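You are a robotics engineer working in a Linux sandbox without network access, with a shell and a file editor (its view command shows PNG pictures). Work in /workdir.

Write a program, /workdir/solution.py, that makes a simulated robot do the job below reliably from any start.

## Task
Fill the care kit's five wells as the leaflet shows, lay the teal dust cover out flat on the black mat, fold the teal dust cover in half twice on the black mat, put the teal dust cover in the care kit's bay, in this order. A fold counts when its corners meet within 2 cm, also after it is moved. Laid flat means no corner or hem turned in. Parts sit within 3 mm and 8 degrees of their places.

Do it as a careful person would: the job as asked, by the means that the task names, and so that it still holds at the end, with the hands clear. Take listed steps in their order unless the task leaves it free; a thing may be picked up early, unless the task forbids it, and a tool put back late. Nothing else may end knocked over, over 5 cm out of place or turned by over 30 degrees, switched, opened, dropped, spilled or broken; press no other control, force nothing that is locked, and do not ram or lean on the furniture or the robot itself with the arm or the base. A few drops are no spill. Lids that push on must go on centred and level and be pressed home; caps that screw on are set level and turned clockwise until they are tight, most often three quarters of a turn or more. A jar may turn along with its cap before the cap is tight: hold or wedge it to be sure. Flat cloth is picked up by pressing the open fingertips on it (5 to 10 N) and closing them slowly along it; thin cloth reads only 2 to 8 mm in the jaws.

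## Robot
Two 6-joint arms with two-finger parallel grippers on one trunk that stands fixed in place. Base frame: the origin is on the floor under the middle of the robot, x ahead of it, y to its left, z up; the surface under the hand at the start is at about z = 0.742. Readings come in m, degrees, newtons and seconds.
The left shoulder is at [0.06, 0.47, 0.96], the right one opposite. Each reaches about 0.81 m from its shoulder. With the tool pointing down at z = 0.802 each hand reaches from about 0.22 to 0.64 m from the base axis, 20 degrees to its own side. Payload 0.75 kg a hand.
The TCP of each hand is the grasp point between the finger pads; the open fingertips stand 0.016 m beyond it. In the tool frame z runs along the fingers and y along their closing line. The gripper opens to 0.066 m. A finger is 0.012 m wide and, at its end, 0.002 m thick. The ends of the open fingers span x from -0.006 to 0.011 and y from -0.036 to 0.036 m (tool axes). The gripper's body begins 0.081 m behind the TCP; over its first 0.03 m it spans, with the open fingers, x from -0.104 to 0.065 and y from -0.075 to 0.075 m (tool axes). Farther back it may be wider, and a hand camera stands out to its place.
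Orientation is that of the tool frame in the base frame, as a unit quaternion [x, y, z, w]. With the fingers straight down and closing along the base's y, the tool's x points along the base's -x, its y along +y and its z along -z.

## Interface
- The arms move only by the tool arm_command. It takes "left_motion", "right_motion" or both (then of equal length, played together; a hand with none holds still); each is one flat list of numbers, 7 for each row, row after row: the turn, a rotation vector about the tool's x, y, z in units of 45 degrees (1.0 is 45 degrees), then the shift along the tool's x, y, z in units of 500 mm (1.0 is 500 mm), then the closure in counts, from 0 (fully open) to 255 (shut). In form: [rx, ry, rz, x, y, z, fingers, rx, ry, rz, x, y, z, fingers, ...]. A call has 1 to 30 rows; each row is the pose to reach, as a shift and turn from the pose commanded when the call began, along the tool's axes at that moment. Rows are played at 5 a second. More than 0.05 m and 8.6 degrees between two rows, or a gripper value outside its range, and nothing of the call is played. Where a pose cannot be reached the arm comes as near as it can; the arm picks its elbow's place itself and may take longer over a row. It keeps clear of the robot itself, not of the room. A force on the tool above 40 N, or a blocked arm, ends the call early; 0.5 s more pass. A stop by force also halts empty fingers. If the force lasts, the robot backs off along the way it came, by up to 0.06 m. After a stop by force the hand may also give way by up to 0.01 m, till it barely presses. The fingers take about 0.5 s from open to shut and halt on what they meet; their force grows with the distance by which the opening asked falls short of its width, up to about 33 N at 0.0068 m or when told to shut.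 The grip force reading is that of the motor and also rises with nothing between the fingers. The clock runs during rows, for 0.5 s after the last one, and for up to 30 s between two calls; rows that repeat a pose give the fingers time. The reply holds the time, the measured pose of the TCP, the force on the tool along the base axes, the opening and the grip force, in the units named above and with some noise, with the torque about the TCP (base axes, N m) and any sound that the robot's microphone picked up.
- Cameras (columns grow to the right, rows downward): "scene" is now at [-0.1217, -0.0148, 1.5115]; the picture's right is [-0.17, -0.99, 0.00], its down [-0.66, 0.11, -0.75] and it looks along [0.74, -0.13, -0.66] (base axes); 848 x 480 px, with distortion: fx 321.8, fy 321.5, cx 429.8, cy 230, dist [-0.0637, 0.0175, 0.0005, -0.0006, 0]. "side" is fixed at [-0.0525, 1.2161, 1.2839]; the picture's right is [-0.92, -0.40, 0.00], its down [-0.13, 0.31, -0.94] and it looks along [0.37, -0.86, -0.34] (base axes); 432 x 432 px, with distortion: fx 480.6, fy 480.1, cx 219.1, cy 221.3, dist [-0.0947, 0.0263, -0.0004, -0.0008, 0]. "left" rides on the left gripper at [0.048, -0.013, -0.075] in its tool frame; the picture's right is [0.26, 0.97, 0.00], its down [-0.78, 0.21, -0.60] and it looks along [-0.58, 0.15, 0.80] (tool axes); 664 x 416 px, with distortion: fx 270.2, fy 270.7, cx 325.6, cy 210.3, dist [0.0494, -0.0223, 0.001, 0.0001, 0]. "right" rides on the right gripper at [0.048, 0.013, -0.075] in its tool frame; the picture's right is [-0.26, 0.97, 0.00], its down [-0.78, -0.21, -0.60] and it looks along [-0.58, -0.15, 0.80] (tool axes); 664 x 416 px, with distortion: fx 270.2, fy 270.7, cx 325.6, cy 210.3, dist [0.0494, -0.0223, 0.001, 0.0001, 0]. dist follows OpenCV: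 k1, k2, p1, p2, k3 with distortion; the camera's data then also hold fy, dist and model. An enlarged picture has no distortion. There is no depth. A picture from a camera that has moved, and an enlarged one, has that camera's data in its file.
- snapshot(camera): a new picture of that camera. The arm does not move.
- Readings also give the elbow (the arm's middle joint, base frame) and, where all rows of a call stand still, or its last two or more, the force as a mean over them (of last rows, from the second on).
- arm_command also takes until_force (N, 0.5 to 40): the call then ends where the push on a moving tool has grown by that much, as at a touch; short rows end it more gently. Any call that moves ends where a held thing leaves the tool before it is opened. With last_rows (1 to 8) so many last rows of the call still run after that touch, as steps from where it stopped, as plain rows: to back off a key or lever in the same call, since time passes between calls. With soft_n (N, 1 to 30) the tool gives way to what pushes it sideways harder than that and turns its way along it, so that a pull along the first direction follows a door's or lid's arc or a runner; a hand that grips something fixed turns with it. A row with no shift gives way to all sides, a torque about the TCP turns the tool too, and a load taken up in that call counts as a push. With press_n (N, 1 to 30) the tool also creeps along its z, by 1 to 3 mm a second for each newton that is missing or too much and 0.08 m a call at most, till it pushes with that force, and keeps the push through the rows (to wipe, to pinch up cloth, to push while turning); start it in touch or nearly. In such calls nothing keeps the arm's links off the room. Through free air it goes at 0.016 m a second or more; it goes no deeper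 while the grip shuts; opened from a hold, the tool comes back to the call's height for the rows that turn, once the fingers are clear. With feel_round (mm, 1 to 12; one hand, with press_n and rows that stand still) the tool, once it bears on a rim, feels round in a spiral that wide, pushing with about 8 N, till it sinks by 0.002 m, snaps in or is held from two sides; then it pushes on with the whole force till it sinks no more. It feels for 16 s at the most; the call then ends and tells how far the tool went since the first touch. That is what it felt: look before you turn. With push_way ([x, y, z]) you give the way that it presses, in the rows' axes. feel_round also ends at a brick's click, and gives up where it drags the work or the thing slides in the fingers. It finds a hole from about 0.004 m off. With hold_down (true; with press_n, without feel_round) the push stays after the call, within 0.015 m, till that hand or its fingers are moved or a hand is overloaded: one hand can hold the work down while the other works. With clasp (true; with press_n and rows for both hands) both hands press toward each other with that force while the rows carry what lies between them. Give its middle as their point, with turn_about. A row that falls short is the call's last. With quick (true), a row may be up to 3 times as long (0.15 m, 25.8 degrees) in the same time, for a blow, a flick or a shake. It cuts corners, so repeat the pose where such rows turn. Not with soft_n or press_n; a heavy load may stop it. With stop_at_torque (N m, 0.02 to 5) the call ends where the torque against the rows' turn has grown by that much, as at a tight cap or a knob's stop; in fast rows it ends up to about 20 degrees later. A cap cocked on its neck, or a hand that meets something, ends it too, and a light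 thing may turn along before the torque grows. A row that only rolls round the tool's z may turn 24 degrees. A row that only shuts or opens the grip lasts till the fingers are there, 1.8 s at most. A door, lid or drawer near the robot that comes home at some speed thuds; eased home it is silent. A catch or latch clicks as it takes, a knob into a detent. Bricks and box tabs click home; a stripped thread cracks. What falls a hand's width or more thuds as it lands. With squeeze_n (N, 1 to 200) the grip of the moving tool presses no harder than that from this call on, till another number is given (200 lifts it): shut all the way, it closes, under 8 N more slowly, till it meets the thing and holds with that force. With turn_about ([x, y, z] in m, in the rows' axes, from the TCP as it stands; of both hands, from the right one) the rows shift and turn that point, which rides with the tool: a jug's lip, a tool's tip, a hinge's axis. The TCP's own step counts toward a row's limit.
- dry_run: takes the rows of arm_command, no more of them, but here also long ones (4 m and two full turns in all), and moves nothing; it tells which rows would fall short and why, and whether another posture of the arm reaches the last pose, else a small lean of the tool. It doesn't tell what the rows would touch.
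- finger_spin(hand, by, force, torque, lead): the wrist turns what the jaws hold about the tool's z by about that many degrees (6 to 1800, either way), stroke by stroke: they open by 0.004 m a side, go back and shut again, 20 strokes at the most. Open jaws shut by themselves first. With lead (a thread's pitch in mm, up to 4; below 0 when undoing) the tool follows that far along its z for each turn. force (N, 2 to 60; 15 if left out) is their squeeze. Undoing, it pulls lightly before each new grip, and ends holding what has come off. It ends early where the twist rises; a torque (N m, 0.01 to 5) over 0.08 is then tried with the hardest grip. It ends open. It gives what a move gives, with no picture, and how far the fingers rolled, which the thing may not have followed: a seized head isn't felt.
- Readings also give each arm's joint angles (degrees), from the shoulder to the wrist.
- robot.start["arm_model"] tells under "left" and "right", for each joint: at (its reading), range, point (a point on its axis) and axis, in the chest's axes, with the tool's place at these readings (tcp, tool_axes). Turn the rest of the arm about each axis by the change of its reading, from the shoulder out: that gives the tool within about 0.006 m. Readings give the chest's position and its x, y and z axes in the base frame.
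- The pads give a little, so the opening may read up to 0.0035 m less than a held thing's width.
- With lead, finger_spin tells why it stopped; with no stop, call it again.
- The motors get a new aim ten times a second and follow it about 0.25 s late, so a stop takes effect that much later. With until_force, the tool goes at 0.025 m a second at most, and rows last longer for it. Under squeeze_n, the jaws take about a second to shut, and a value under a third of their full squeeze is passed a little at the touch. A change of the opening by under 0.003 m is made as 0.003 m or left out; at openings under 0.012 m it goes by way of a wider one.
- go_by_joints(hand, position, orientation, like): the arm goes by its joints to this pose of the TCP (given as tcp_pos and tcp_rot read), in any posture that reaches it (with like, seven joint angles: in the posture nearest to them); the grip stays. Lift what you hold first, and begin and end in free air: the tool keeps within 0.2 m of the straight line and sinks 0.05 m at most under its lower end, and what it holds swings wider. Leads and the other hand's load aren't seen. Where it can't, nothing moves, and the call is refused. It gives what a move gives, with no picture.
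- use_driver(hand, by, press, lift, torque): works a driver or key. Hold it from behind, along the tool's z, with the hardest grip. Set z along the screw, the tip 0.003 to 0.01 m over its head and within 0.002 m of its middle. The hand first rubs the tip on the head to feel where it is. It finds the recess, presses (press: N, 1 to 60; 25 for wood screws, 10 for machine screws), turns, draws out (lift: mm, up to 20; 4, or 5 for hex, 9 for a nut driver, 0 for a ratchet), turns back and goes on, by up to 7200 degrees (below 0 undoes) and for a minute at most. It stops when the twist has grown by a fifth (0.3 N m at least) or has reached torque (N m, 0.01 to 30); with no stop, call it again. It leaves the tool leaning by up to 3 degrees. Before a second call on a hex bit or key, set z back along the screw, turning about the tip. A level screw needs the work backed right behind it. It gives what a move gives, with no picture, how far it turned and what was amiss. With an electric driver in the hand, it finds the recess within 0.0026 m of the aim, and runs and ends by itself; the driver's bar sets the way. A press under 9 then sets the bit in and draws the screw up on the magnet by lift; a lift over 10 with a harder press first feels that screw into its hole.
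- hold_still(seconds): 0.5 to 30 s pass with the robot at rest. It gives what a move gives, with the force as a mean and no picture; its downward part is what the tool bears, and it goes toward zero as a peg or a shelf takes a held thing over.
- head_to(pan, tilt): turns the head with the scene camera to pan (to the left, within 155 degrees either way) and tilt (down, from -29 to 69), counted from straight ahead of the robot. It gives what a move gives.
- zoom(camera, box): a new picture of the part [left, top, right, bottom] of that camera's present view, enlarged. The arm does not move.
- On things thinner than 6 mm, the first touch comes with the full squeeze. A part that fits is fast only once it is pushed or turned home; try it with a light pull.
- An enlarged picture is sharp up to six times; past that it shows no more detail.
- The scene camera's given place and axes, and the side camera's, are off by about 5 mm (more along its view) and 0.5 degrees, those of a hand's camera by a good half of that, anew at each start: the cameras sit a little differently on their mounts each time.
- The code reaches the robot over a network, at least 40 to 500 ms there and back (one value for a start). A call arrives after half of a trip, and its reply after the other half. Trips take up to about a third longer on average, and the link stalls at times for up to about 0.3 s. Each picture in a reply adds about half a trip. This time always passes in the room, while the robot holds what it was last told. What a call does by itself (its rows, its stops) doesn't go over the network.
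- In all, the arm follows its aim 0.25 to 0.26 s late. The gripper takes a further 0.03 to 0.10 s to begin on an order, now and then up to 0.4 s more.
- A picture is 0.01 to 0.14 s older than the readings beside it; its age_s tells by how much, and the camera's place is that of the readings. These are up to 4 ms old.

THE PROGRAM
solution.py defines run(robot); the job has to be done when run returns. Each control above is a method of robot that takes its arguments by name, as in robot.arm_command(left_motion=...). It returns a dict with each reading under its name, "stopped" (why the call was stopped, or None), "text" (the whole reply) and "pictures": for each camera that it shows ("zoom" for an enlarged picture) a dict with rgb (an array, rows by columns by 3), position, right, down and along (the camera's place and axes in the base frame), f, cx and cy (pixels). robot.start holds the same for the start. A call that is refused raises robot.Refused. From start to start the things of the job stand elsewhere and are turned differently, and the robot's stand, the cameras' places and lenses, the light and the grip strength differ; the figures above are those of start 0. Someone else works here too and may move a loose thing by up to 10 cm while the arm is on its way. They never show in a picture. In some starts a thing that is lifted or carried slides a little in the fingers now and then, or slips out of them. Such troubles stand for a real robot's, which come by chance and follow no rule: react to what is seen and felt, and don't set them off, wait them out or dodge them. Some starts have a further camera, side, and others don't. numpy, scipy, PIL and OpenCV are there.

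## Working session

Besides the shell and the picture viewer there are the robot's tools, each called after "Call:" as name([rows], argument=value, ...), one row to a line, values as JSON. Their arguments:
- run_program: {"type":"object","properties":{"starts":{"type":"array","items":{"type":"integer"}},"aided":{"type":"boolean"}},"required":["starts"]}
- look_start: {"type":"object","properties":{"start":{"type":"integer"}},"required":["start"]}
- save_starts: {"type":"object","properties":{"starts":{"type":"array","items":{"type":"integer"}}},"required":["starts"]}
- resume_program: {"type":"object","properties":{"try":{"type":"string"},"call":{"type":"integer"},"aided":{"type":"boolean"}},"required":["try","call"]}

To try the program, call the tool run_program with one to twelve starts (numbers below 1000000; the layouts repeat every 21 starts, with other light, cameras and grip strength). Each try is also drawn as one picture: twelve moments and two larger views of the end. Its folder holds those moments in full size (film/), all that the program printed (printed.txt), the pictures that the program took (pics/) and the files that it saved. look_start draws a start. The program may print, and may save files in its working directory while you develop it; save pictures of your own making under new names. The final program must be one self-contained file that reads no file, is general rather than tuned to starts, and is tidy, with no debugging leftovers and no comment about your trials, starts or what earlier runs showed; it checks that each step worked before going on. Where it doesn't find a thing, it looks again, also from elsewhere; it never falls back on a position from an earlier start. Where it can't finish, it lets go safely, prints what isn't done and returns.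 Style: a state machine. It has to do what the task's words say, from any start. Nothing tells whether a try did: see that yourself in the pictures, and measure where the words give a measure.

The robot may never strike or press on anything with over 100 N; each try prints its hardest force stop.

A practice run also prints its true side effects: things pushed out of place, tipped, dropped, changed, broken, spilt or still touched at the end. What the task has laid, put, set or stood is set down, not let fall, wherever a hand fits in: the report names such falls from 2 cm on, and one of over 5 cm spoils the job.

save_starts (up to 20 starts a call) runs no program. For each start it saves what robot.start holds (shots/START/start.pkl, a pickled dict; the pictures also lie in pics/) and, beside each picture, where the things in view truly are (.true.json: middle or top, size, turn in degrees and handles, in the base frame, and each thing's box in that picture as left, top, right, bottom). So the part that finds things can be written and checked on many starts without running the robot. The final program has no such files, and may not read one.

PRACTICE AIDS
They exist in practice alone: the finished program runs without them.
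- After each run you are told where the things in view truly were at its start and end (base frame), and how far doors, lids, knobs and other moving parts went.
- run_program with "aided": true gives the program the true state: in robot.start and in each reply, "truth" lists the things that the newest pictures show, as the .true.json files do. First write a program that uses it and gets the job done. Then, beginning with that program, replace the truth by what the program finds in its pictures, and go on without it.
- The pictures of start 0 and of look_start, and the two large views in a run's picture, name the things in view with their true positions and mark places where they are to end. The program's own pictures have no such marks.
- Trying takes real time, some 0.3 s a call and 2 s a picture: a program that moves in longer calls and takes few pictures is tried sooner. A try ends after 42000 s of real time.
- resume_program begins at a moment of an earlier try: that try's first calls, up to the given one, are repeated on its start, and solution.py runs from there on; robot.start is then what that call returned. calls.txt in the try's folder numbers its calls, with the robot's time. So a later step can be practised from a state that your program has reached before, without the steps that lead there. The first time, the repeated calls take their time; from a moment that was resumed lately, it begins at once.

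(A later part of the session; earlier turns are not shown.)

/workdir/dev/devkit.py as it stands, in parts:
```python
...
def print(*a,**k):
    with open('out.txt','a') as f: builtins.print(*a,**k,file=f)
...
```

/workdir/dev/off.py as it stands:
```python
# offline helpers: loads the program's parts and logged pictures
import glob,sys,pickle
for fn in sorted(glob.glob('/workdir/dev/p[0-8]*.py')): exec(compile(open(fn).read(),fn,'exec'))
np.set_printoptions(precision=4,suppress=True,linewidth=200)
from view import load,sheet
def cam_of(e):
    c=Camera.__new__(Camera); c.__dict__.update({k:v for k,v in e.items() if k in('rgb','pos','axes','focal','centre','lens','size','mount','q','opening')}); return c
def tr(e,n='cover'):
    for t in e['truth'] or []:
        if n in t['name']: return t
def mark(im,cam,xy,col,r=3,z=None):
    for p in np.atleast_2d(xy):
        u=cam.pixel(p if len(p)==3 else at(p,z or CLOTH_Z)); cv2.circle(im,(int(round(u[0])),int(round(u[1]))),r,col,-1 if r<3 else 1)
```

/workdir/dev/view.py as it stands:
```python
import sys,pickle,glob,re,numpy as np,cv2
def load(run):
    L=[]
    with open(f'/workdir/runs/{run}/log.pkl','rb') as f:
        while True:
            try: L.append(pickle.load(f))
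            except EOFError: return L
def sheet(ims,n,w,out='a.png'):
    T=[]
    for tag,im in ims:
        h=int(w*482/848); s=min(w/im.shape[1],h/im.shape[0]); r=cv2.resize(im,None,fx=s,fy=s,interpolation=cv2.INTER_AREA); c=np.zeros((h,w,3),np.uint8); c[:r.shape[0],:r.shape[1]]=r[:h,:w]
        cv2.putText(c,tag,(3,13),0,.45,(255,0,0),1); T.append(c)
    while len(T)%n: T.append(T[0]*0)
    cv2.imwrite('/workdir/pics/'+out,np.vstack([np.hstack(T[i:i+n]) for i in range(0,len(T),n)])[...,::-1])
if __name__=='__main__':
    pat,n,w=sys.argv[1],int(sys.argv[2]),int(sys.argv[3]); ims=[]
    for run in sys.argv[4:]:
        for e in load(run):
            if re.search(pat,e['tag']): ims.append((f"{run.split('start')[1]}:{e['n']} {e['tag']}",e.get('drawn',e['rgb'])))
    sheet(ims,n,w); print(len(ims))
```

View /workdir/pics/a.png

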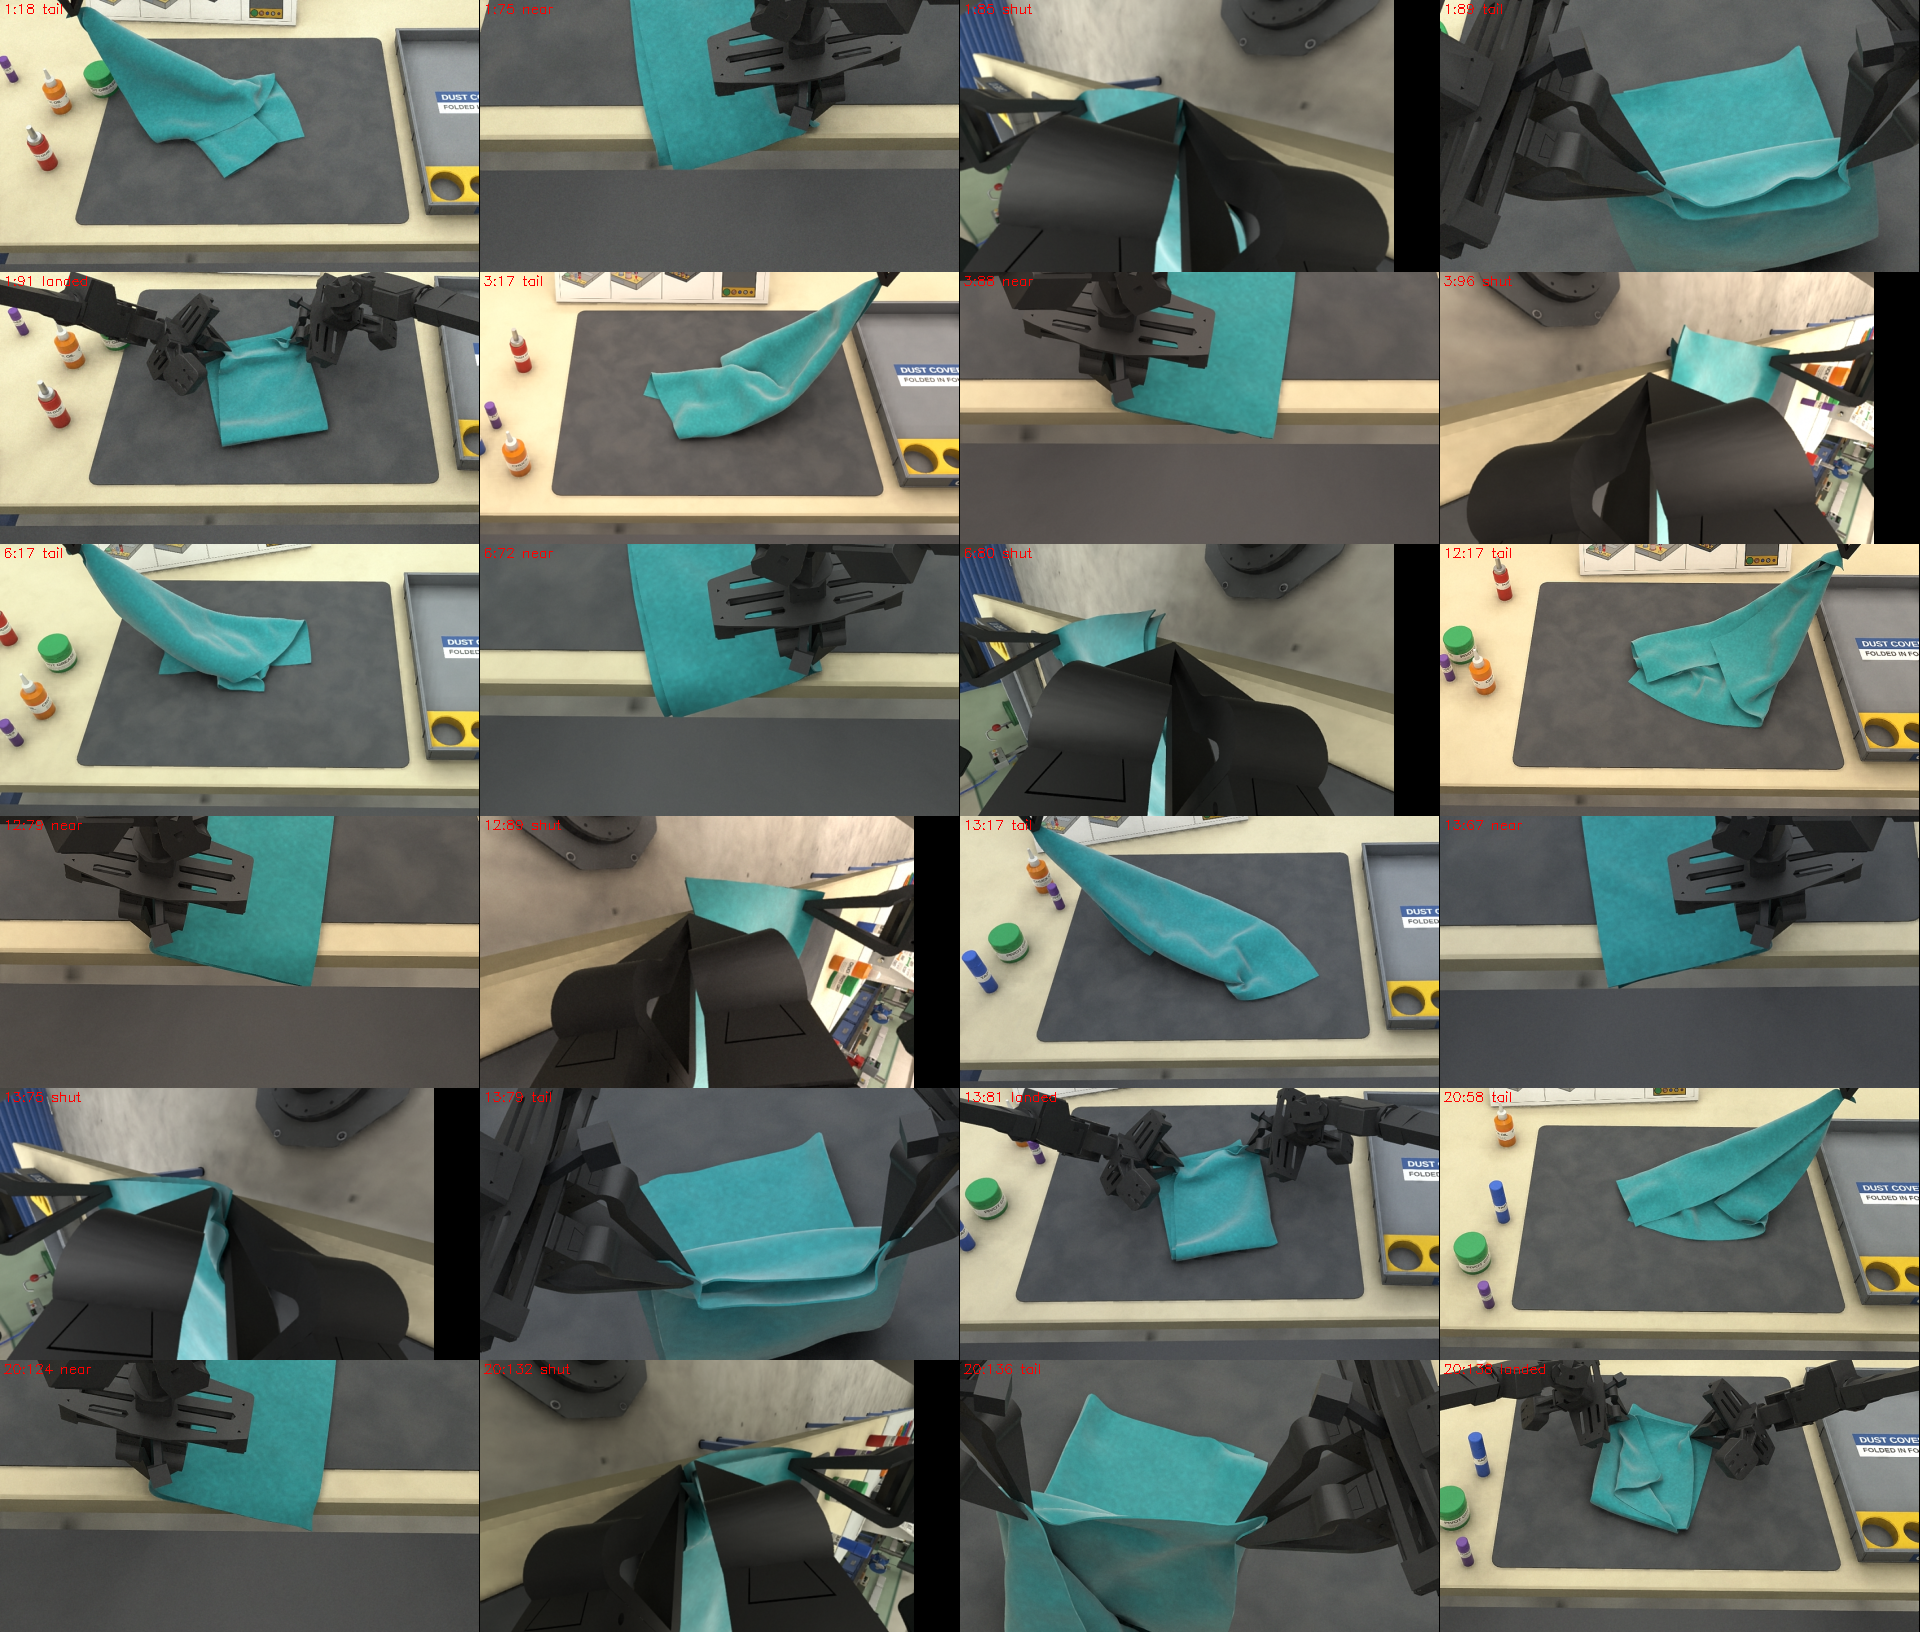

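```bash
cd /workdir/runs; for r in 082_start1 082_start3 082_start6 082_start12 082_start13 082_start20 072_start11; do echo == $r; grep -E '^G (smoothed|ridge|half|hanging|laid|gripped|drawn |landed|packet|bay)|^C0|^tail .* true|^goal|^e ' $r/out.txt | cut -c1-250; done
```

```text
== 082_start1
G smoothed  n61 t139 top 0.756 rel [[-155, -221, 1], [145, -201, 1], [154, 205, 6], [-145, 216, 8]] max 526 plan 526 sides [301 406 299 437] w [0.0, 0.0]
G ridge     n67 t160 top 0.789 rel [[-129, -222, 1], [123, -209, 5], [139, 216, 2], [-132, 214, 9]] max 513 plan 513 sides [252 425 271 436] w [2.4, 2.4]
G half      n69 t161 top 0.854 rel [[-89, -219, 1], [83, -214, 10], [98, 217, 3], [-94, 215, 11]] max 474 plan 474 sides [172 431 192 434] w [2.4, 2.4]
G hanging   n71 t169 top 0.930 rel [[-218, -41, 49], [-206, -39, 38], [218, 30, 34], [206, 49, 33]] max 442 plan 442 sides [ 16 430  22 434] w [2.4, 2.4]
G laid      n72 t173 top 0.772 rel [[-216, -54, -6], [-207, -39, -7], [217, 43, 2], [205, 52, 12]] max 444 plan 444 sides [ 18 432  18 435] w [2.4, 2.4]
C0 [0.2211 0.1522] C [0.214 0.142] G [0.2428 0.1215] open 0.49 top 0.763 [[0.218, 0.122, 0.734], [0.227, 0.137, 0.734], [0.651, 0.221, 0.743], [0.638, 0.229, 0.755]] sides [0.017 0.432 0.019 0.434] diag [0.444 0.422]
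G gripped   n85 t192 top 0.769 rel [[-207, -50, 20], [-200, -44, 26], [209, 44, 2], [197, 52, 13]] max 427 plan 426 sides [ 11 419  18 417] w [2.2, 2.4]
G drawn     n87 t197 top 0.976 rel [[-125, -41, 232], [-126, -30, 234], [132, 32, 2], [118, 39, 13]] max 353 plan 267 sides [ 11 352  19 337] w [2.2, 2.4]
tail [0.5415 0.1737] true [[0.538, 0.179, 0.744], [0.524, 0.186, 0.755]]
e 8.775512396226835 O [0.3357 0.0059] goal [0.5373 0.037 ]
G landed    n90 t203 top 0.774 rel [[-5, -16, 23], [-9, -12, 30], [14, 12, 1], [2, 17, 13]] max 44 plan 34 sides [ 9 44 18 35] w [2.4, 2.4]
goal [0.5373 0.037 ] tips [0.5321 0.0399 0.7621] [0.5197 0.1414 0.7533]
G drawn out n94 t207 top 0.769 rel [[-7, -14, 8], [8, -16, 13], [4, 12, 1], [-6, 17, 12]] max 36 plan 36 sides [16 31 16 31] w [16.3, 2.4]
G packet    n101 t221 top 0.767 rel [[-7, -13, 8], [8, -15, 11], [4, 12, 1], [-6, 17, 11]] max 35 plan 35 sides [15 29 15 30] w [16.3, 39.6]
G half      n111 t246 top 0.835 rel [[12, -12, 4], [13, 1, 11], [-10, 9, 1], [-16, 1, 11]] max 32 plan 31 sides [15 26 14 32] w [16.3, 8.2]
G laid      n112 t249 top 0.773 rel [[12, -12, 7], [15, -2, 15], [-12, 10, 7], [-15, 2, 17]] max 33 plan 33 sides [13 31 13 32] w [16.3, 8.2]
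G bay       n116 t255 top 0.767 rel [[12, -11, 7], [15, -2, 15], [-12, 10, 7], [-15, 2, 17]] max 32 plan 32 sides [12 31 13 32] w [16.3, 25.2]
== 082_start3
G smoothed  n74 t181 top 0.755 rel [[-158, 218, 6], [145, 212, 11], [163, -209, 6], [-152, -221, 1]] max 534 plan 534 sides [303 421 315 439] w [0.0, 0.0]
G ridge     n80 t200 top 0.796 rel [[-133, 218, 7], [121, 217, 13], [142, -216, 6], [-130, -219, 1]] max 513 plan 513 sides [254 433 272 436] w [2.3, 2.3]
G half      n82 t202 top 0.860 rel [[-89, 217, 6], [80, 216, 8], [96, -216, 1], [-88, -218, 1]] max 471 plan 471 sides [169 432 184 435] w [2.3, 2.3]
G hanging   n84 t209 top 0.936 rel [[-219, 12, 44], [-207, 56, 52], [215, -28, 37], [210, -41, 34]] max 436 plan 436 sides [ 46 431  14 432] w [2.3, 2.3]
G laid      n85 t213 top 0.773 rel [[-217, 38, 4], [-209, 45, -14], [216, -34, 1], [210, -49, 1]] max 439 plan 439 sides [ 21 433  16 436] w [2.3, 2.5]
C0 [ 0.2178 -0.1518] C [ 0.2185 -0.1483] G [ 0.2474 -0.1279] open 0.50 top 0.767 [[0.222, -0.147, 0.746], [0.231, -0.14, 0.727], [0.654, -0.222, 0.744], [0.648, -0.236, 0.743]] sides [0.022 0.431 0.015 0.435] diag [0.438 0.428]
G gripped   n96 t230 top 0.767 rel [[-217, 41, 4], [-208, 46, -15], [215, -37, 2], [209, -50, 1]] max 439 plan 439 sides [ 22 431  15 436] w [2.3, 0.0]
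== 082_start6
G smoothed  n58 t146 top 0.754 rel [[-160, -210, 1], [143, -221, 4], [162, 203, 3], [-146, 227, 1]] max 533 plan 533 sides [303 424 309 437] w [0.0, 0.0]
G ridge     n64 t169 top 0.791 rel [[-127, -215, 1], [114, -219, 2], [140, 212, 3], [-128, 222, 1]] max 504 plan 504 sides [241 432 268 437] w [2.4, 2.3]
G half      n66 t171 top 0.856 rel [[-83, -217, 1], [75, -215, 1], [95, 213, 6], [-87, 220, 2]] max 465 plan 465 sides [158 428 182 437] w [2.4, 2.3]
G hanging   n68 t178 top 0.933 rel [[-220, -26, 53], [-201, -55, 33], [213, 34, 36], [208, 48, 35]] max 437 plan 437 sides [ 40 423  15 435] w [2.4, 2.3]
G laid      n69 t182 top 0.771 rel [[-210, -52, -20], [-207, -43, -23], [211, 42, 1], [206, 53, 1]] max 432 plan 431 sides [ 10 427  12 430] w [2.6, 2.2]
C0 [0.2133 0.153 ] C [0.2058 0.1423] G [0.2346 0.1217] open 0.49 top 0.764 [[0.225, 0.138, 0.722], [0.228, 0.146, 0.719], [0.646, 0.233, 0.743], [0.64, 0.243, 0.743]] sides [0.009 0.428 0.012 0.429] diag [0.432 0.424]
G gripped   n80 t200 top 0.765 rel [[-209, -51, -21], [-207, -44, -24], [211, 43, 1], [205, 52, 1]] max 431 plan 430 sides [  9 427  12 427] w [0.0, 2.2]
== 082_start12
G smoothed  n63 t154 top 0.750 rel [[-162, 215, 1], [153, 218, 2], [162, -210, 2], [-152, -223, 1]] max 536 plan 536 sides [315 428 314 438] w [0.0, 0.0]
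G ridge     n71 t178 top 0.788 rel [[-144, 216, 1], [131, 222, 3], [143, -215, 1], [-130, -222, 1]] max 518 plan 518 sides [275 437 273 438] w [2.4, 2.5]
G half      n73 t180 top 0.855 rel [[-97, 216, 1], [87, 218, 1], [101, -215, 2], [-90, -220, 1]] max 474 plan 474 sides [184 433 191 437] w [2.4, 2.5]
G hanging   n75 t188 top 0.931 rel [[-218, 16, 37], [-212, 40, 34], [217, -26, 33], [213, -29, 35]] max 437 plan 437 sides [ 25 434   5 433] w [2.4, 2.5]
G laid      n76 t192 top 0.772 rel [[-214, 39, -15], [-212, 41, -19], [215, -34, 1], [211, -45, 1]] max 435 plan 435 sides [  5 434  11 433] w [2.4, 2.7]
C0 [ 0.2144 -0.1505] C [ 0.2114 -0.1478] G [ 0.2403 -0.1275] open 0.50 top 0.763 [[0.224, -0.146, 0.727], [0.226, -0.144, 0.723], [0.652, -0.22, 0.743], [0.648, -0.229, 0.743]] sides [0.005 0.433 0.01  0.432] diag [0.435 0.431]
G gripped   n89 t214 top 0.762 rel [[-213, 39, -16], [-211, 41, -20], [214, -36, 1], [210, -45, 1]] max 434 plan 434 sides [  5 432  10 432] w [2.4, 0.0]
== 082_start13
G smoothed  n53 t139 top 0.758 rel [[151, -209, 1], [-157, -221, 9], [-151, 216, 1], [155, 215, 11]] max 536 plan 536 sides [308 437 306 424] w [0.0, 0.0]
G ridge     n59 t162 top 0.792 rel [[133, -219, 2], [-137, -218, 8], [-131, 219, 1], [136, 217, 11]] max 514 plan 514 sides [270 437 267 436] w [2.3, 2.3]
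G half      n61 t164 top 0.858 rel [[90, -219, 1], [-99, -219, 2], [-87, 220, 1], [95, 218, 1]] max 477 plan 477 sides [189 438 182 436] w [2.3, 2.3]
G hanging   n63 t170 top 0.934 rel [[-212, -32, 35], [-219, -23, 46], [212, 42, 34], [218, 13, 40]] max 439 plan 438 sides [ 16 436  30 432] w [2.3, 2.3]
G laid      n64 t174 top 0.774 rel [[-212, -43, -11], [-216, -36, -1], [212, 47, 2], [217, 33, 1]] max 438 plan 438 sides [ 13 436  15 436] w [2.6, 2.3]
C0 [0.2221 0.1534] C [0.2221 0.1509] G [0.2509 0.1302] open 0.49 top 0.766 [[0.224, 0.14, 0.732], [0.22, 0.147, 0.741], [0.648, 0.231, 0.743], [0.653, 0.217, 0.743]] sides [0.012 0.436 0.015 0.436] diag [0.434 0.439]
G gripped   n75 t190 top 0.771 rel [[-210, -40, 14], [-200, -41, 28], [203, 48, 1], [208, 34, 1]] max 425 plan 424 sides [ 17 414  15 425] w [7.5, 2.3]
G drawn     n77 t195 top 0.975 rel [[-128, -46, 226], [-127, -38, 233], [124, 48, 1], [131, 36, 1]] max 355 plan 272 sides [ 11 352  14 353] w [2.3, 2.3]
tail [0.5471 0.1839] true [[0.539, 0.191, 0.743], [0.532, 0.203, 0.743]]
e 9.183900628436566 O [0.3519 0.01  ] goal [0.5533 0.0426]
G landed    n80 t200 top 0.783 rel [[-1, -21, 17], [-11, -15, 24], [2, 23, 2], [9, 12, 2]] max 47 plan 44 sides [14 46 13 38] w [2.3, 2.3]
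goal [0.5533 0.0426] tips [0.5483 0.0468 0.7665] [0.5262 0.1539 0.753 ]
G drawn out n84 t204 top 0.780 rel [[7, -16, 5], [-5, -16, 5], [-4, 22, 2], [3, 12, 1]] max 40 plan 40 sides [12 38 12 29] w [16.1, 2.3]
G packet    n89 t217 top 0.777 rel [[6, -16, 5], [-6, -17, 5], [-4, 21, 2], [2, 11, 1]] max 38 plan 38 sides [12 38 12 28] w [16.1, 40.0]
G half      n99 t240 top 0.841 rel [[11, -4, 5], [16, -9, 5], [-17, 6, 2], [-10, 9, 1]] max 36 plan 36 sides [ 7 36  8 25] w [16.1, 2.9]
G laid      n100 t243 top 0.782 rel [[14, -3, 7], [14, -15, 7], [-17, 9, 5], [-12, 9, 3]] max 39 plan 39 sides [12 39  5 29] w [16.1, 3.1]
G bay       n104 t249 top 0.767 rel [[14, -3, 7], [14, -15, 7], [-17, 8, 5], [-12, 9, 3]] max 39 plan 39 sides [12 39  5 29] w [16.1, 25.0]
== 082_start20
G smoothed  n110 t211 top 0.755 rel [[-149, 224, 2], [146, 203, 13], [153, -217, 6], [-152, -211, 1]] max 535 plan 534 sides [296 420 305 435] w [0.0, 0.0]
G ridge     n116 t230 top 0.796 rel [[-125, 225, 1], [125, 204, 13], [133, -219, 5], [-134, -209, 1]] max 514 plan 514 sides [251 423 267 434] w [2.7, 2.4]
G half      n118 t231 top 0.862 rel [[-81, 223, 4], [83, 207, 13], [86, -218, 2], [-88, -211, 1]] max 472 plan 472 sides [165 425 174 434] w [2.7, 2.4]
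G hanging   n120 t238 top 0.939 rel [[-218, 11, 45], [-201, 53, 62], [213, -28, 42], [205, -34, 42]] max 433 plan 433 sides [ 48 422  10 425] w [2.5, 2.4]
G laid      n121 t242 top 0.774 rel [[-218, 33, -6], [-202, 47, -13], [215, -33, 1], [207, -47, 1]] max 438 plan 438 sides [ 22 425  16 433] w [2.5, 2.7]
C0 [ 0.2278 -0.1527] C [ 0.2272 -0.1506] G [ 0.2559 -0.1299] open 0.50 top 0.769 [[0.224, -0.141, 0.735], [0.241, -0.127, 0.729], [0.656, -0.208, 0.743], [0.649, -0.221, 0.743]] sides [0.023 0.423 0.015 0.433] diag [0.437 0.419]
G gripped   n132 t257 top 0.771 rel [[-202, 36, 17], [-202, 58, 1], [205, -40, 1], [198, -53, 1]] max 419 plan 419 sides [ 27 419  15 410] w [2.5, 7.8]
G drawn     n134 t262 top 0.977 rel [[-122, 9, 234], [-142, 93, 102], [137, -46, 1], [128, -56, 1]] max 353 plan 312 sides [158 328  13 348] w [2.5, 7.0]
tail [ 0.5493 -0.1773] true [[0.532, -0.179, 0.743], [0.541, -0.169, 0.743]]
e -8.100627667285048 O [ 0.3504 -0.0065] goal [ 0.5523 -0.0353]
G landed    n137 t267 top 0.789 rel [[29, -3, 15], [-78, 64, 22], [29, -26, 1], [20, -36, 1]] max 142 plan 140 sides [126 141  13  37] w [2.5, 2.2]
goal [ 0.5523 -0.0353] tips [ 0.5482 -0.0364  0.7672] [ 0.5274 -0.1468  0.7518]
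G drawn out n141 t270 top 0.787 rel [[29, 1, 25], [-76, 63, 20], [27, -27, 1], [18, -38, 1]] max 139 plan 138 sides [122 138  14  47] w [2.5, 15.7]
G packet    n146 t282 top 0.782 rel [[31, 2, 25], [-78, 63, 20], [28, -26, 1], [19, -37, 1]] max 141 plan 139 sides [125 140  14  47] w [40.0, 15.7]
G half      n156 t310 top 0.843 rel [[-10, 28, 21], [-30, -83, 54], [15, 29, 1], [24, 27, 1]] max 134 plan 123 sides [118 132   9  39] w [40.0, 3.8]
G laid      n157 t313 top 0.784 rel [[-8, 31, 22], [-33, -93, 21], [18, 31, 3], [23, 30, 3]] max 136 plan 135 sides [126 135   5  36] w [40.0, 3.8]
G bay       n161 t318 top 0.776 rel [[-9, 30, 23], [-33, -90, 20], [19, 30, 3], [24, 29, 3]] max 133 plan 132 sides [122 132   5  39] w [40.0, 24.8]
== 072_start11
G smoothed  n46 t98 top 0.758 rel [[166, 201, 1], [-145, 226, 3], [-167, -212, 2], [144, -214, 8]] max 531 plan 531 sides [312 439 311 416] w [0.0, 0.0]
G ridge     n52 t118 top 0.793 rel [[141, 207, 1], [-125, 224, 3], [-142, -215, 2], [125, -215, 9]] max 508 plan 508 sides [267 439 267 422] w [2.2, 2.2]
G half      n54 t119 top 0.859 rel [[91, 207, 1], [-80, 221, 2], [-98, -217, 1], [85, -212, 2]] max 464 plan 464 sides [172 438 183 419] w [2.2, 2.2]
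G hanging   n56 t126 top 0.934 rel [[-206, 40, 39], [-216, 26, 44], [215, -40, 33], [208, -26, 39]] max 436 plan 436 sides [ 18 436  17 419] w [2.2, 2.2]
G laid      n57 t130 top 0.775 rel [[-210, 47, -9], [-216, 40, -4], [212, -51, 3], [216, -34, 5]] max 438 plan 438 sides [ 10 438  18 434] w [2.2, 2.7]
C0 [ 0.2228 -0.1522] C [ 0.225  -0.1491] G [ 0.2539 -0.1287] open 0.50 top 0.765 [[0.231, -0.142, 0.734], [0.225, -0.149, 0.739], [0.653, -0.236, 0.745], [0.657, -0.219, 0.748]] sides [0.01  0.437 0.018 0.433] diag [0.432 0.438]
G gripped   n68 t148 top 0.773 rel [[-199, 45, 22], [-204, 41, 30], [200, -51, 3], [204, -34, 6]] max 416 plan 415 sides [ 11 415  18 411] w [2.2, 2.7]
G drawn     n70 t152 top 0.962 rel [[-135, 36, 213], [-132, 27, 218], [130, -40, 6], [137, -24, 9]] max 345 plan 279 sides [ 11 344  18 345] w [2.2, 2.7]
tail [ 0.5648 -0.191 ] true [[0.55, -0.2, 0.748], [0.557, -0.184, 0.751]]
e -10.30557519140535 O [ 0.3748 -0.0147] goal [ 0.5755 -0.0512]
G landed    n73 t158 top 0.783 rel [[-4, 9, 25], [-19, 8, 30], [8, -16, 6], [14, -2, 7]] max 43 plan 36 sides [16 43 15 28] w [2.2, 2.8]
goal [ 0.5755 -0.0512] tips [ 0.5712 -0.0558  0.7639] [ 0.5458 -0.1598  0.7539]
G drawn out n77 t163 top 0.785 rel [[2, 4, 11], [1, 2, 9], [-3, -9, 2], [2, 4, 5]] max 17 plan 14 sides [ 3 14 14  6] w [2.2, 15.5]
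G packet    n82 t174 top 0.775 rel [[2, 4, 10], [1, 1, 7], [-5, -9, 2], [0, 4, 5]] max 17 plan 15 sides [ 4 13 14  5] w [40.3, 15.5]
```

```bash
cd /workdir/dev; python3 view.py 'eye|landedh|drawn' 3 640 082_start1 082_start13 072_start11 082_start20
```

```text
12
```

View /workdir/pics/a.png

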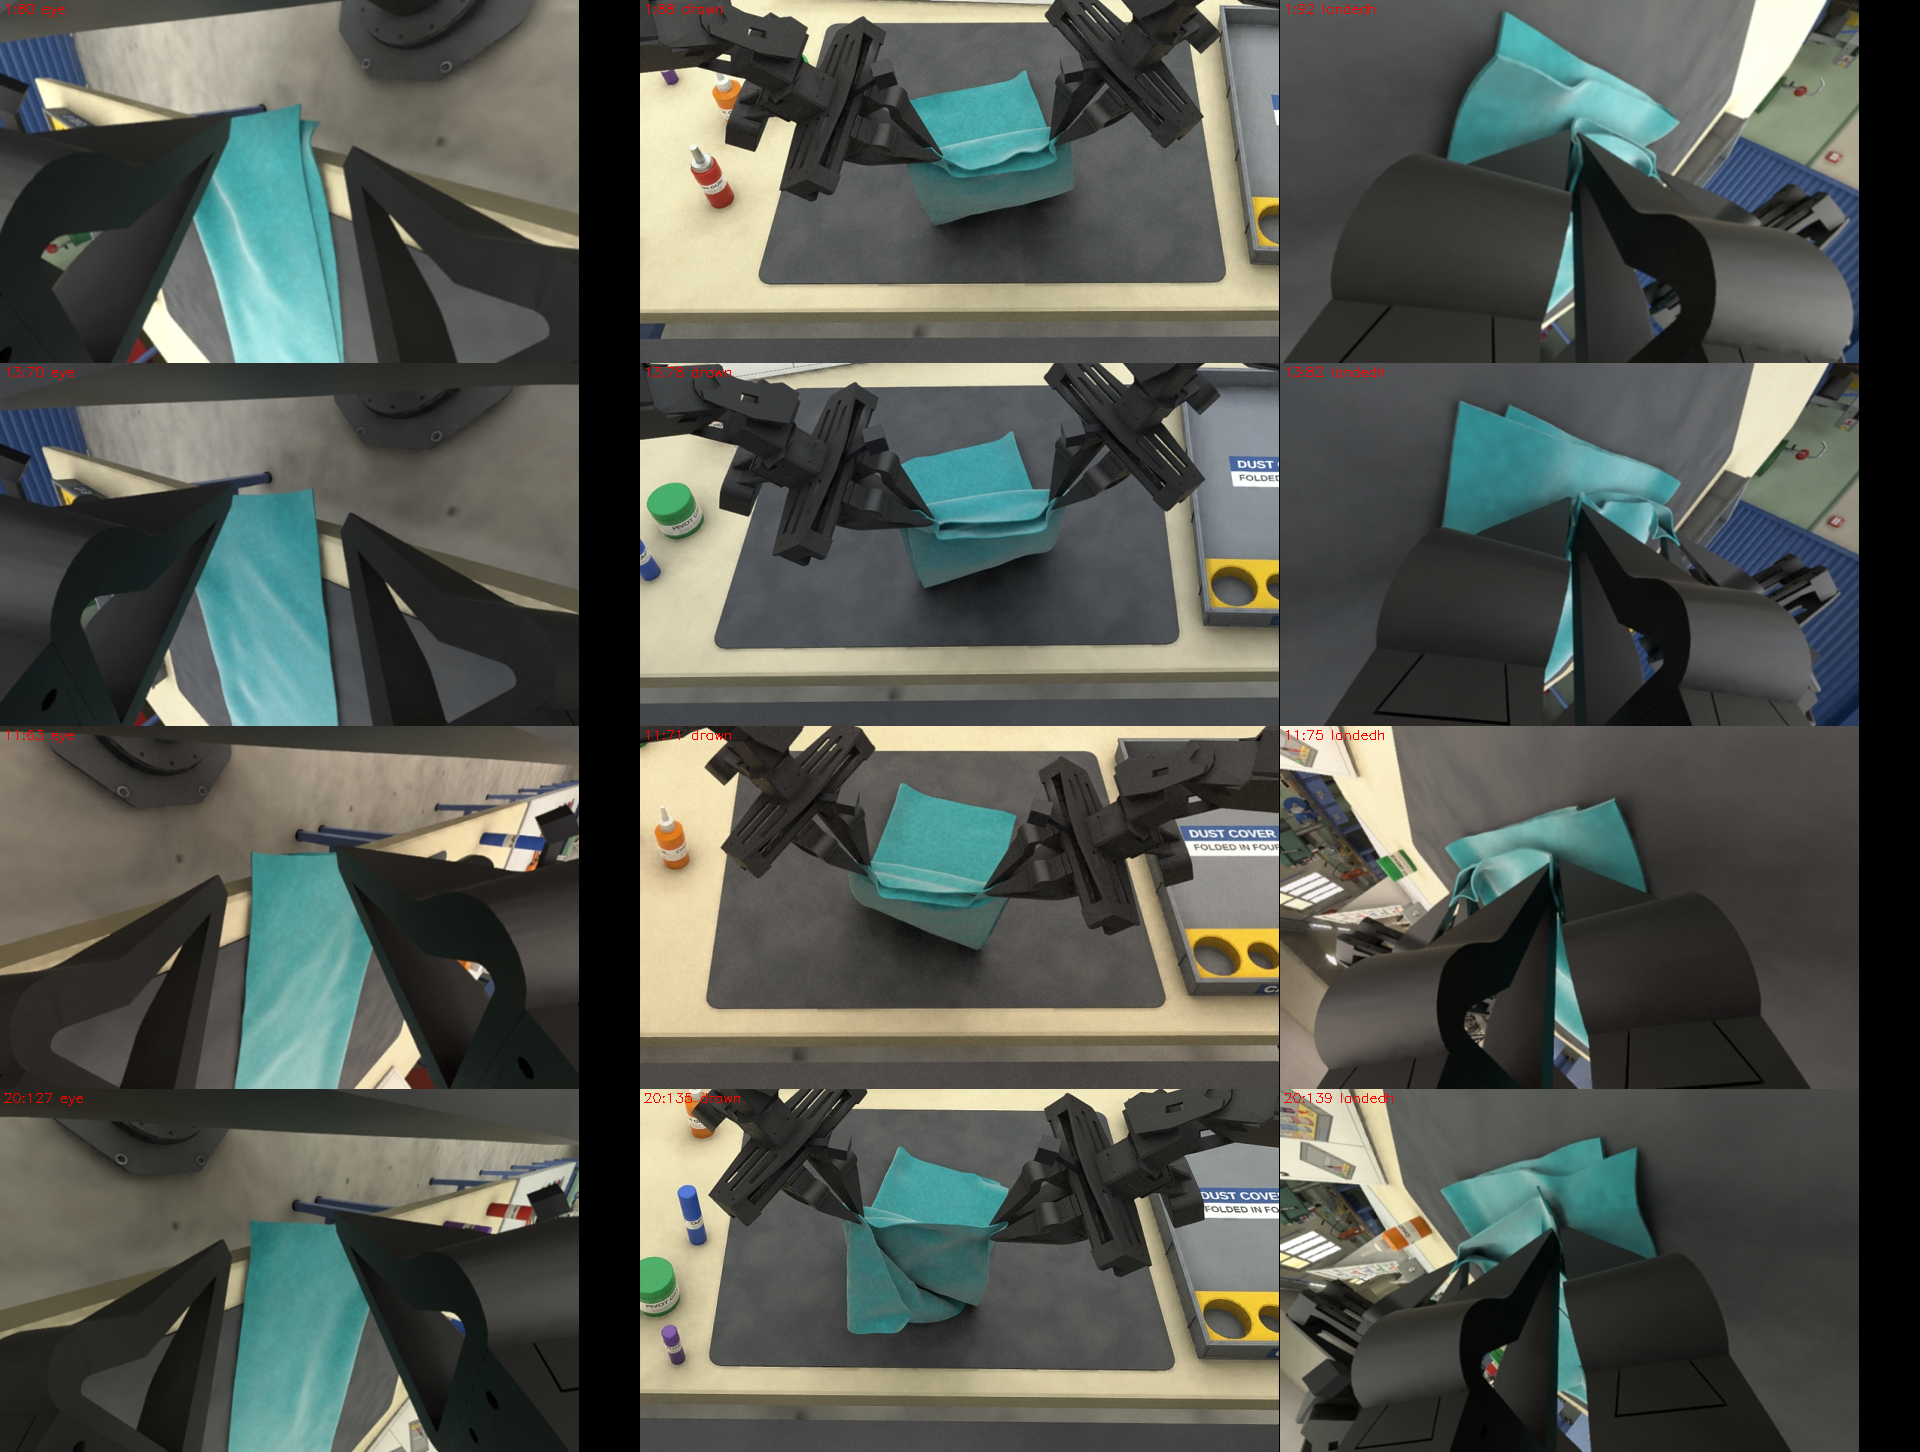

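```bash
cd /workdir/dev; cat > e5.py <<'E'
import sys,numpy as np
from view import load
np.set_printoptions(precision=3,suppress=True,linewidth=200)
for run in sys.argv[1:]:
    L=load(run); print(run); on=False
    for e in L:
        if e['tag']=='near': on=True; h=None
        if on and e['tag'] in('eye','shut','drawn','landedh'):
            t=[t for t in e['truth'] if 'cover' in t['name']]
            if not t: continue
            C=np.array(t[0]['own_corners'])
            if h is None: h=min(e['poses'],key=lambda h:np.linalg.norm(e['poses'][h][0]-e['pos'])); idx=np.argsort(C[:,0])[:2]
            p,R,w=e['poses'][h]; tip=p+R@[.003,0,.016]
            print('  ',e['tag'],h,'tip',tip,'rel tool',(((C[idx]-tip)@R)*1e3).round().tolist(),'w',round(w*1e3,1))
E
python3 e5.py 082_start1 082_start13 072_start11 082_start20 082_start3 082_start6 082_start12; grep -h -E 'reply|under|^shut' ../runs/082_start{1,3,6,12,13,20}/out.txt | cut -c1-220; cat e3.py mock34.py
```

```text
082_start1
   eye left tip [0.226 0.159 0.786] rel tool [[-2.0, 5.0, 65.0], [-7.0, 17.0, 54.0]] w 49.0
   shut left tip [0.243 0.12  0.748] rel tool [[10.0, -6.0, -13.0], [5.0, -4.0, -23.0]] w 2.2
   drawn left tip [0.285 0.105 0.957] rel tool [[12.0, 1.0, -12.0], [4.0, 3.0, -22.0]] w 2.2
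   landedh left tip [0.52  0.141 0.753] rel tool [[5.0, 2.0, -14.0], [3.0, 5.0, -23.0]] w 2.4
082_start13
   eye left tip [0.224 0.168 0.79 ] rel tool [[-2.0, 15.0, 51.0], [-8.0, 17.0, 62.0]] w 49.1
   shut left tip [0.248 0.129 0.746] rel tool [[7.0, -7.0, -25.0], [17.0, 1.0, -13.0]] w 7.5
   drawn left tip [0.286 0.113 0.955] rel tool [[10.0, 2.0, -17.0], [11.0, 4.0, -7.0]] w 2.3
   landedh left tip [0.526 0.154 0.753] rel tool [[-0.0, 0.0, -18.0], [5.0, 2.0, -6.0]] w 2.3
072_start11
   eye right tip [ 0.226 -0.168  0.789] rel tool [[-4.0, -18.0, 50.0], [-12.0, -17.0, 57.0]] w 49.4
   shut right tip [ 0.254 -0.127  0.747] rel tool [[9.0, 4.0, -29.0], [3.0, 2.0, -20.0]] w 2.7
   drawn right tip [ 0.29  -0.112  0.942] rel tool [[-4.0, -2.0, -27.0], [1.0, -4.0, -18.0]] w 2.7
   landedh right tip [ 0.546 -0.16   0.754] rel tool [[-12.0, 3.0, -29.0], [2.0, 1.0, -19.0]] w 2.8
082_start20
   eye right tip [ 0.226 -0.167  0.786] rel tool [[-5.0, -13.0, 57.0], [-26.0, -10.0, 67.0]] w 49.4
   shut right tip [ 0.255 -0.127  0.746] rel tool [[8.0, 6.0, -12.0], [1.0, 12.0, 14.0]] w 7.8
   drawn right tip [ 0.294 -0.115  0.958] rel tool [[15.0, -8.0, -13.0], [-8.0, -36.0, 139.0]] w 7.0
   landedh right tip [ 0.527 -0.147  0.752] rel tool [[13.0, -9.0, 2.0], [-113.0, -21.0, 3.0]] w 2.2
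082_start3
   eye right tip [ 0.221 -0.167  0.788] rel tool [[-7.0, -12.0, 44.0], [-17.0, -21.0, 61.0]] w 49.0
   shut right tip [ 0.248 -0.182  0.758] rel tool [[15.0, 25.0, 37.0], [5.0, 15.0, 53.0]] w 0.0
082_start6
   eye left tip [0.214 0.16  0.786] rel tool [[-17.0, 28.0, 61.0], [-16.0, 37.0, 57.0]] w 49.3
   shut left tip [0.236 0.176 0.756] rel tool [[-1.0, -7.0, 52.0], [-1.0, 2.0, 49.0]] w 0.0
082_start12
   eye right tip [ 0.219 -0.164  0.789] rel tool [[-12.0, -27.0, 59.0], [-14.0, -29.0, 63.0]] w 49.3
   shut right tip [ 0.242 -0.159  0.745] rel tool [[13.0, 2.0, 26.0], [10.0, 1.0, 30.0]] w 0.0
under n81 t188.6 l tip [0.2251 0.1037 0.7443] err [-0.   0.7  0.3] [-0.1 -0.2 -0. ] dq [-0.04 -0.12  0.22  0.37 -0.04 -0.57] F [-5.7  8.4  6.7] w 0.049 bank -40.02 tilt -0.22
shut n84 t192.3 l tip [0.2428 0.1203 0.7484] err [-0.1 -1.1  6.3] [-0.3 -0.3  0.1] dq [ 0.16 -1.19  0.37 -0.28 -0.08  0.62] F [ 0.9 -6.9  5.2] w 0.0022 bank -40.23 tilt -0.41
   [reply] 92 right hand out of reach, approached as far as the arm can: row 4 (row 4: the arm would meet the robot's body; short by 0.007 m and 0.0 degrees)
under n92 t224.3 r tip [ 0.2222 -0.1653  0.7559] err [  1.3 -55.8  11.9] [-0.4 -0.1 -0.3] dq [-7.91 -5.49  8.67 -3.26  2.33 -4.94] F [-5.8 -6.3  7.3] w 0.049 bank 39.60 tilt -0.01
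shut n95 t230.5 r tip [ 0.2481 -0.1822  0.7578] err [  0.8 -54.5  15.7] [ 0.5  0.1 -0.4] dq [-8.66 -5.6   7.96 -4.13  3.05 -4.41] F [-7.2 -6.2  6.7] w 0.0 bank 40.47 tilt -0.01
   [reply] 76 left hand out of reach, approached as far as the arm can: row 4 (row 4: the arm would meet the robot's body; short by 0.006 m and 0.0 degrees)
under n76 t193.6 l tip [0.2145 0.1588 0.7527] err [-0.6 55.5  8.7] [ 0.2  0.  -0.2] dq [-7.91 -4.62  8.54 -2.68  2.72 -6.17] F [-7.6  6.5  7.5] w 0.0493 bank -39.80 tilt 0.07
shut n79 t199.9 l tip [0.2357 0.1762 0.7563] err [ 1.1 54.6 14.2] [-0.3 -0.2 -0. ] dq [-8.78 -5.33  7.83 -4.52  2.88 -4.75] F [-6.8  6.1  8. ] w 0.0 bank -40.25 tilt -0.26
   [reply] 85 right hand out of reach, approached as far as the arm can: row 8 (row 8: the arm would meet the robot's body; short by 0.013 m and 0.0 degrees)
under n85 t208.9 r tip [ 0.22   -0.1415  0.7444] err [  1.  -32.4   0.4] [-0.2  0.  -0.4] dq [-4.37 -1.78  4.95  0.45  1.52 -5.17] F [-6.9 -8.8  9.4] w 0.049 bank 39.83 tilt 0.08
shut n88 t213.8 r tip [ 0.242  -0.1594  0.7445] err [  1.5 -31.9   2.6] [-0.1 -0.1 -0.6] dq [-4.71 -2.05  4.59 -0.41  1.28 -4.35] F [-5.2 -5.4  7.5] w 0.0 bank 39.91 tilt -0.04
under n71 t186.6 l tip [0.2255 0.1114 0.7434] err [ 0.1 -0.4 -0.6] [ 0.1 -0.  -0.1] dq [ 0.06  0.13 -0.14 -0.07 -0.07  0.07] F [-5.4  7.2  6.2] w 0.0491 bank -39.92 tilt -0.00
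shut n74 t190.5 l tip [0.2483 0.1295 0.7463] err [-2.5 -0.7  4.3] [-0.   0.3 -0. ] dq [ 0.3  -0.86  0.32 -0.68  0.13  1.25] F [-1.4 -2.   5.1] w 0.0075 bank -40.12 tilt 0.27
under n128 t253.1 r tip [ 0.2312 -0.1114  0.7425] err [ 1.5  0.1 -1.5] [-0.2 -0.3 -0.1] dq [ 0.02  0.22 -0.16  0.31 -0.38 -0.35] F [-6.4 -8.2  6.2] w 0.0494 bank 39.74 tilt -0.27
shut n131 t257.3 r tip [ 0.2554 -0.1272  0.7459] err [-0.4  2.6  3.8] [0.2 0.2 0.1] dq [ 0.25 -0.5  -0.26 -0.8   0.21  1.29] F [-1.3  4.6  5.2] w 0.0078 bank 40.24 tilt 0.12
from off import *
def corner_axes(s,hd,roll,dip=45): return attitude(hd*s,90-dip)@rot([0,0,-s*math.radians(90-roll)])
def flat(tip,A,opening): return tip_pose(np.asarray(tip)+A[:,1]*np.sign(A[2,1])*opening/2,A)
def fp(opening):
    depth=np.arange(0,.08,.002)
    return np.vstack([np.c_[TIP[0]+sx*(0.006+0.2*depth),sy*(opening/2+outer*(0.002+0.4*depth)),TIP[2]-depth] for sx in(-1,0,1) for sy in(-1,1) for outer in(0,.5,1)])
def hit(P): return ((P[:,0]>.25)&(P[:,2]<.74)).any()
for hd,dip,roll in((-117,45,0),(-105,45,0),(-105,55,0),(-108,55,0),(-105,45,-15),(-105,45,15),(-105,55,15),(-110,60,0),(-105,35,0)):
    A=corner_axes(1,hd,roll,dip); out=[]
    for x in(.222,.226,.23,.234,.238):
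        for d in np.arange(-.01,.06,.001):
            p,_=flat([x,0,MAT_Z-d],A,.05)
            if hit(p+fp(.05)@A.T) or hit(p+BODY_POINTS@A.T): break
        out.append(round(d*1e3))
    p,_=flat([.23,0,MAT_Z-.015],A,.05); print(hd,dip,roll,out,'wrist',(p-.2*A[:,2]).round(3), 'x axis',A[:,0].round(2))
from mock import *
import os,re
src=open(sys.argv[1]).read()
class Fake:
    def __getattr__(s,k): return lambda *a,**k:None
G=off.__dict__
for k in('keep','gaps','status','strip_pic','corners_txt'): G[k]=lambda *a,**k:None
Rig.enlarge=lambda *a:None; exec(src,G); G['strip_pic']=lambda *a:None; Rig.look=lambda *a:None; G["corner_near"]=lambda self,guess,*a:guess-(.01*a[0] if a[2]=="tail" else 0)
DECK=Block((0,0),.895,half=(.157,.8))
for c in eval(sys.argv[2]) if len(sys.argv)>2 else (.12,.07,-.08,-.18):
    m,job=make(0,c); print('=====',c); y=c-.015*np.sign(c)+.005
    job.cloth=find_cloth(top_camera(rect(.315,.615,y-.22,y+.22),c)); state='fold_once'
    def own(r): return np.array([[.515,.205*np.sign(c),.74]]*2+[[0,0,1]]*2)
    G['own']=own
    while state:
        try:
            k0=len(m.trace); s0=state; state=getattr(job,state)()
            T=m.trace[k0:] or [m.q]; P=[{h:m.A[h].chain(r[h])[:2] for h in HANDS} for r in T]
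            g=min(hand_gap(p[h],.03,job.blocks[1:]) for p in P for h in HANDS); B=[between_hands(*p.values(),0.) for p in P]; b=min(B); print('      b at',np.argmin(B),len(B))
            d=min((least_gap([DECK],p[h][0]+np.vstack([BODY_POINTS,finger_points(.02)])@p[h][1].T),h,i) for i,p in enumerate(P) for h in HANDS)
            print('  ',s0,'t%.0f gap %.0f between %.0f deck %.3f %s %d'%(m.t,g*1e3,b*1e3,*d),*['%s dq4 %.2f q5 %.2f q6 %.2f q4 %.2f lean %.0f'%(h,abs(np.diff([r[h][3] for r in T])).max(),min(abs(r[h][4]) for r in T),max(abs(r[h][5]) for r in T),max(abs(r[h][3]) for r in T),np.degrees(np.arccos(-max(p[h][1][2,2] for p in P)))) for h in HANDS])
        except Exception: traceback.print_exc(limit=-4); break
```

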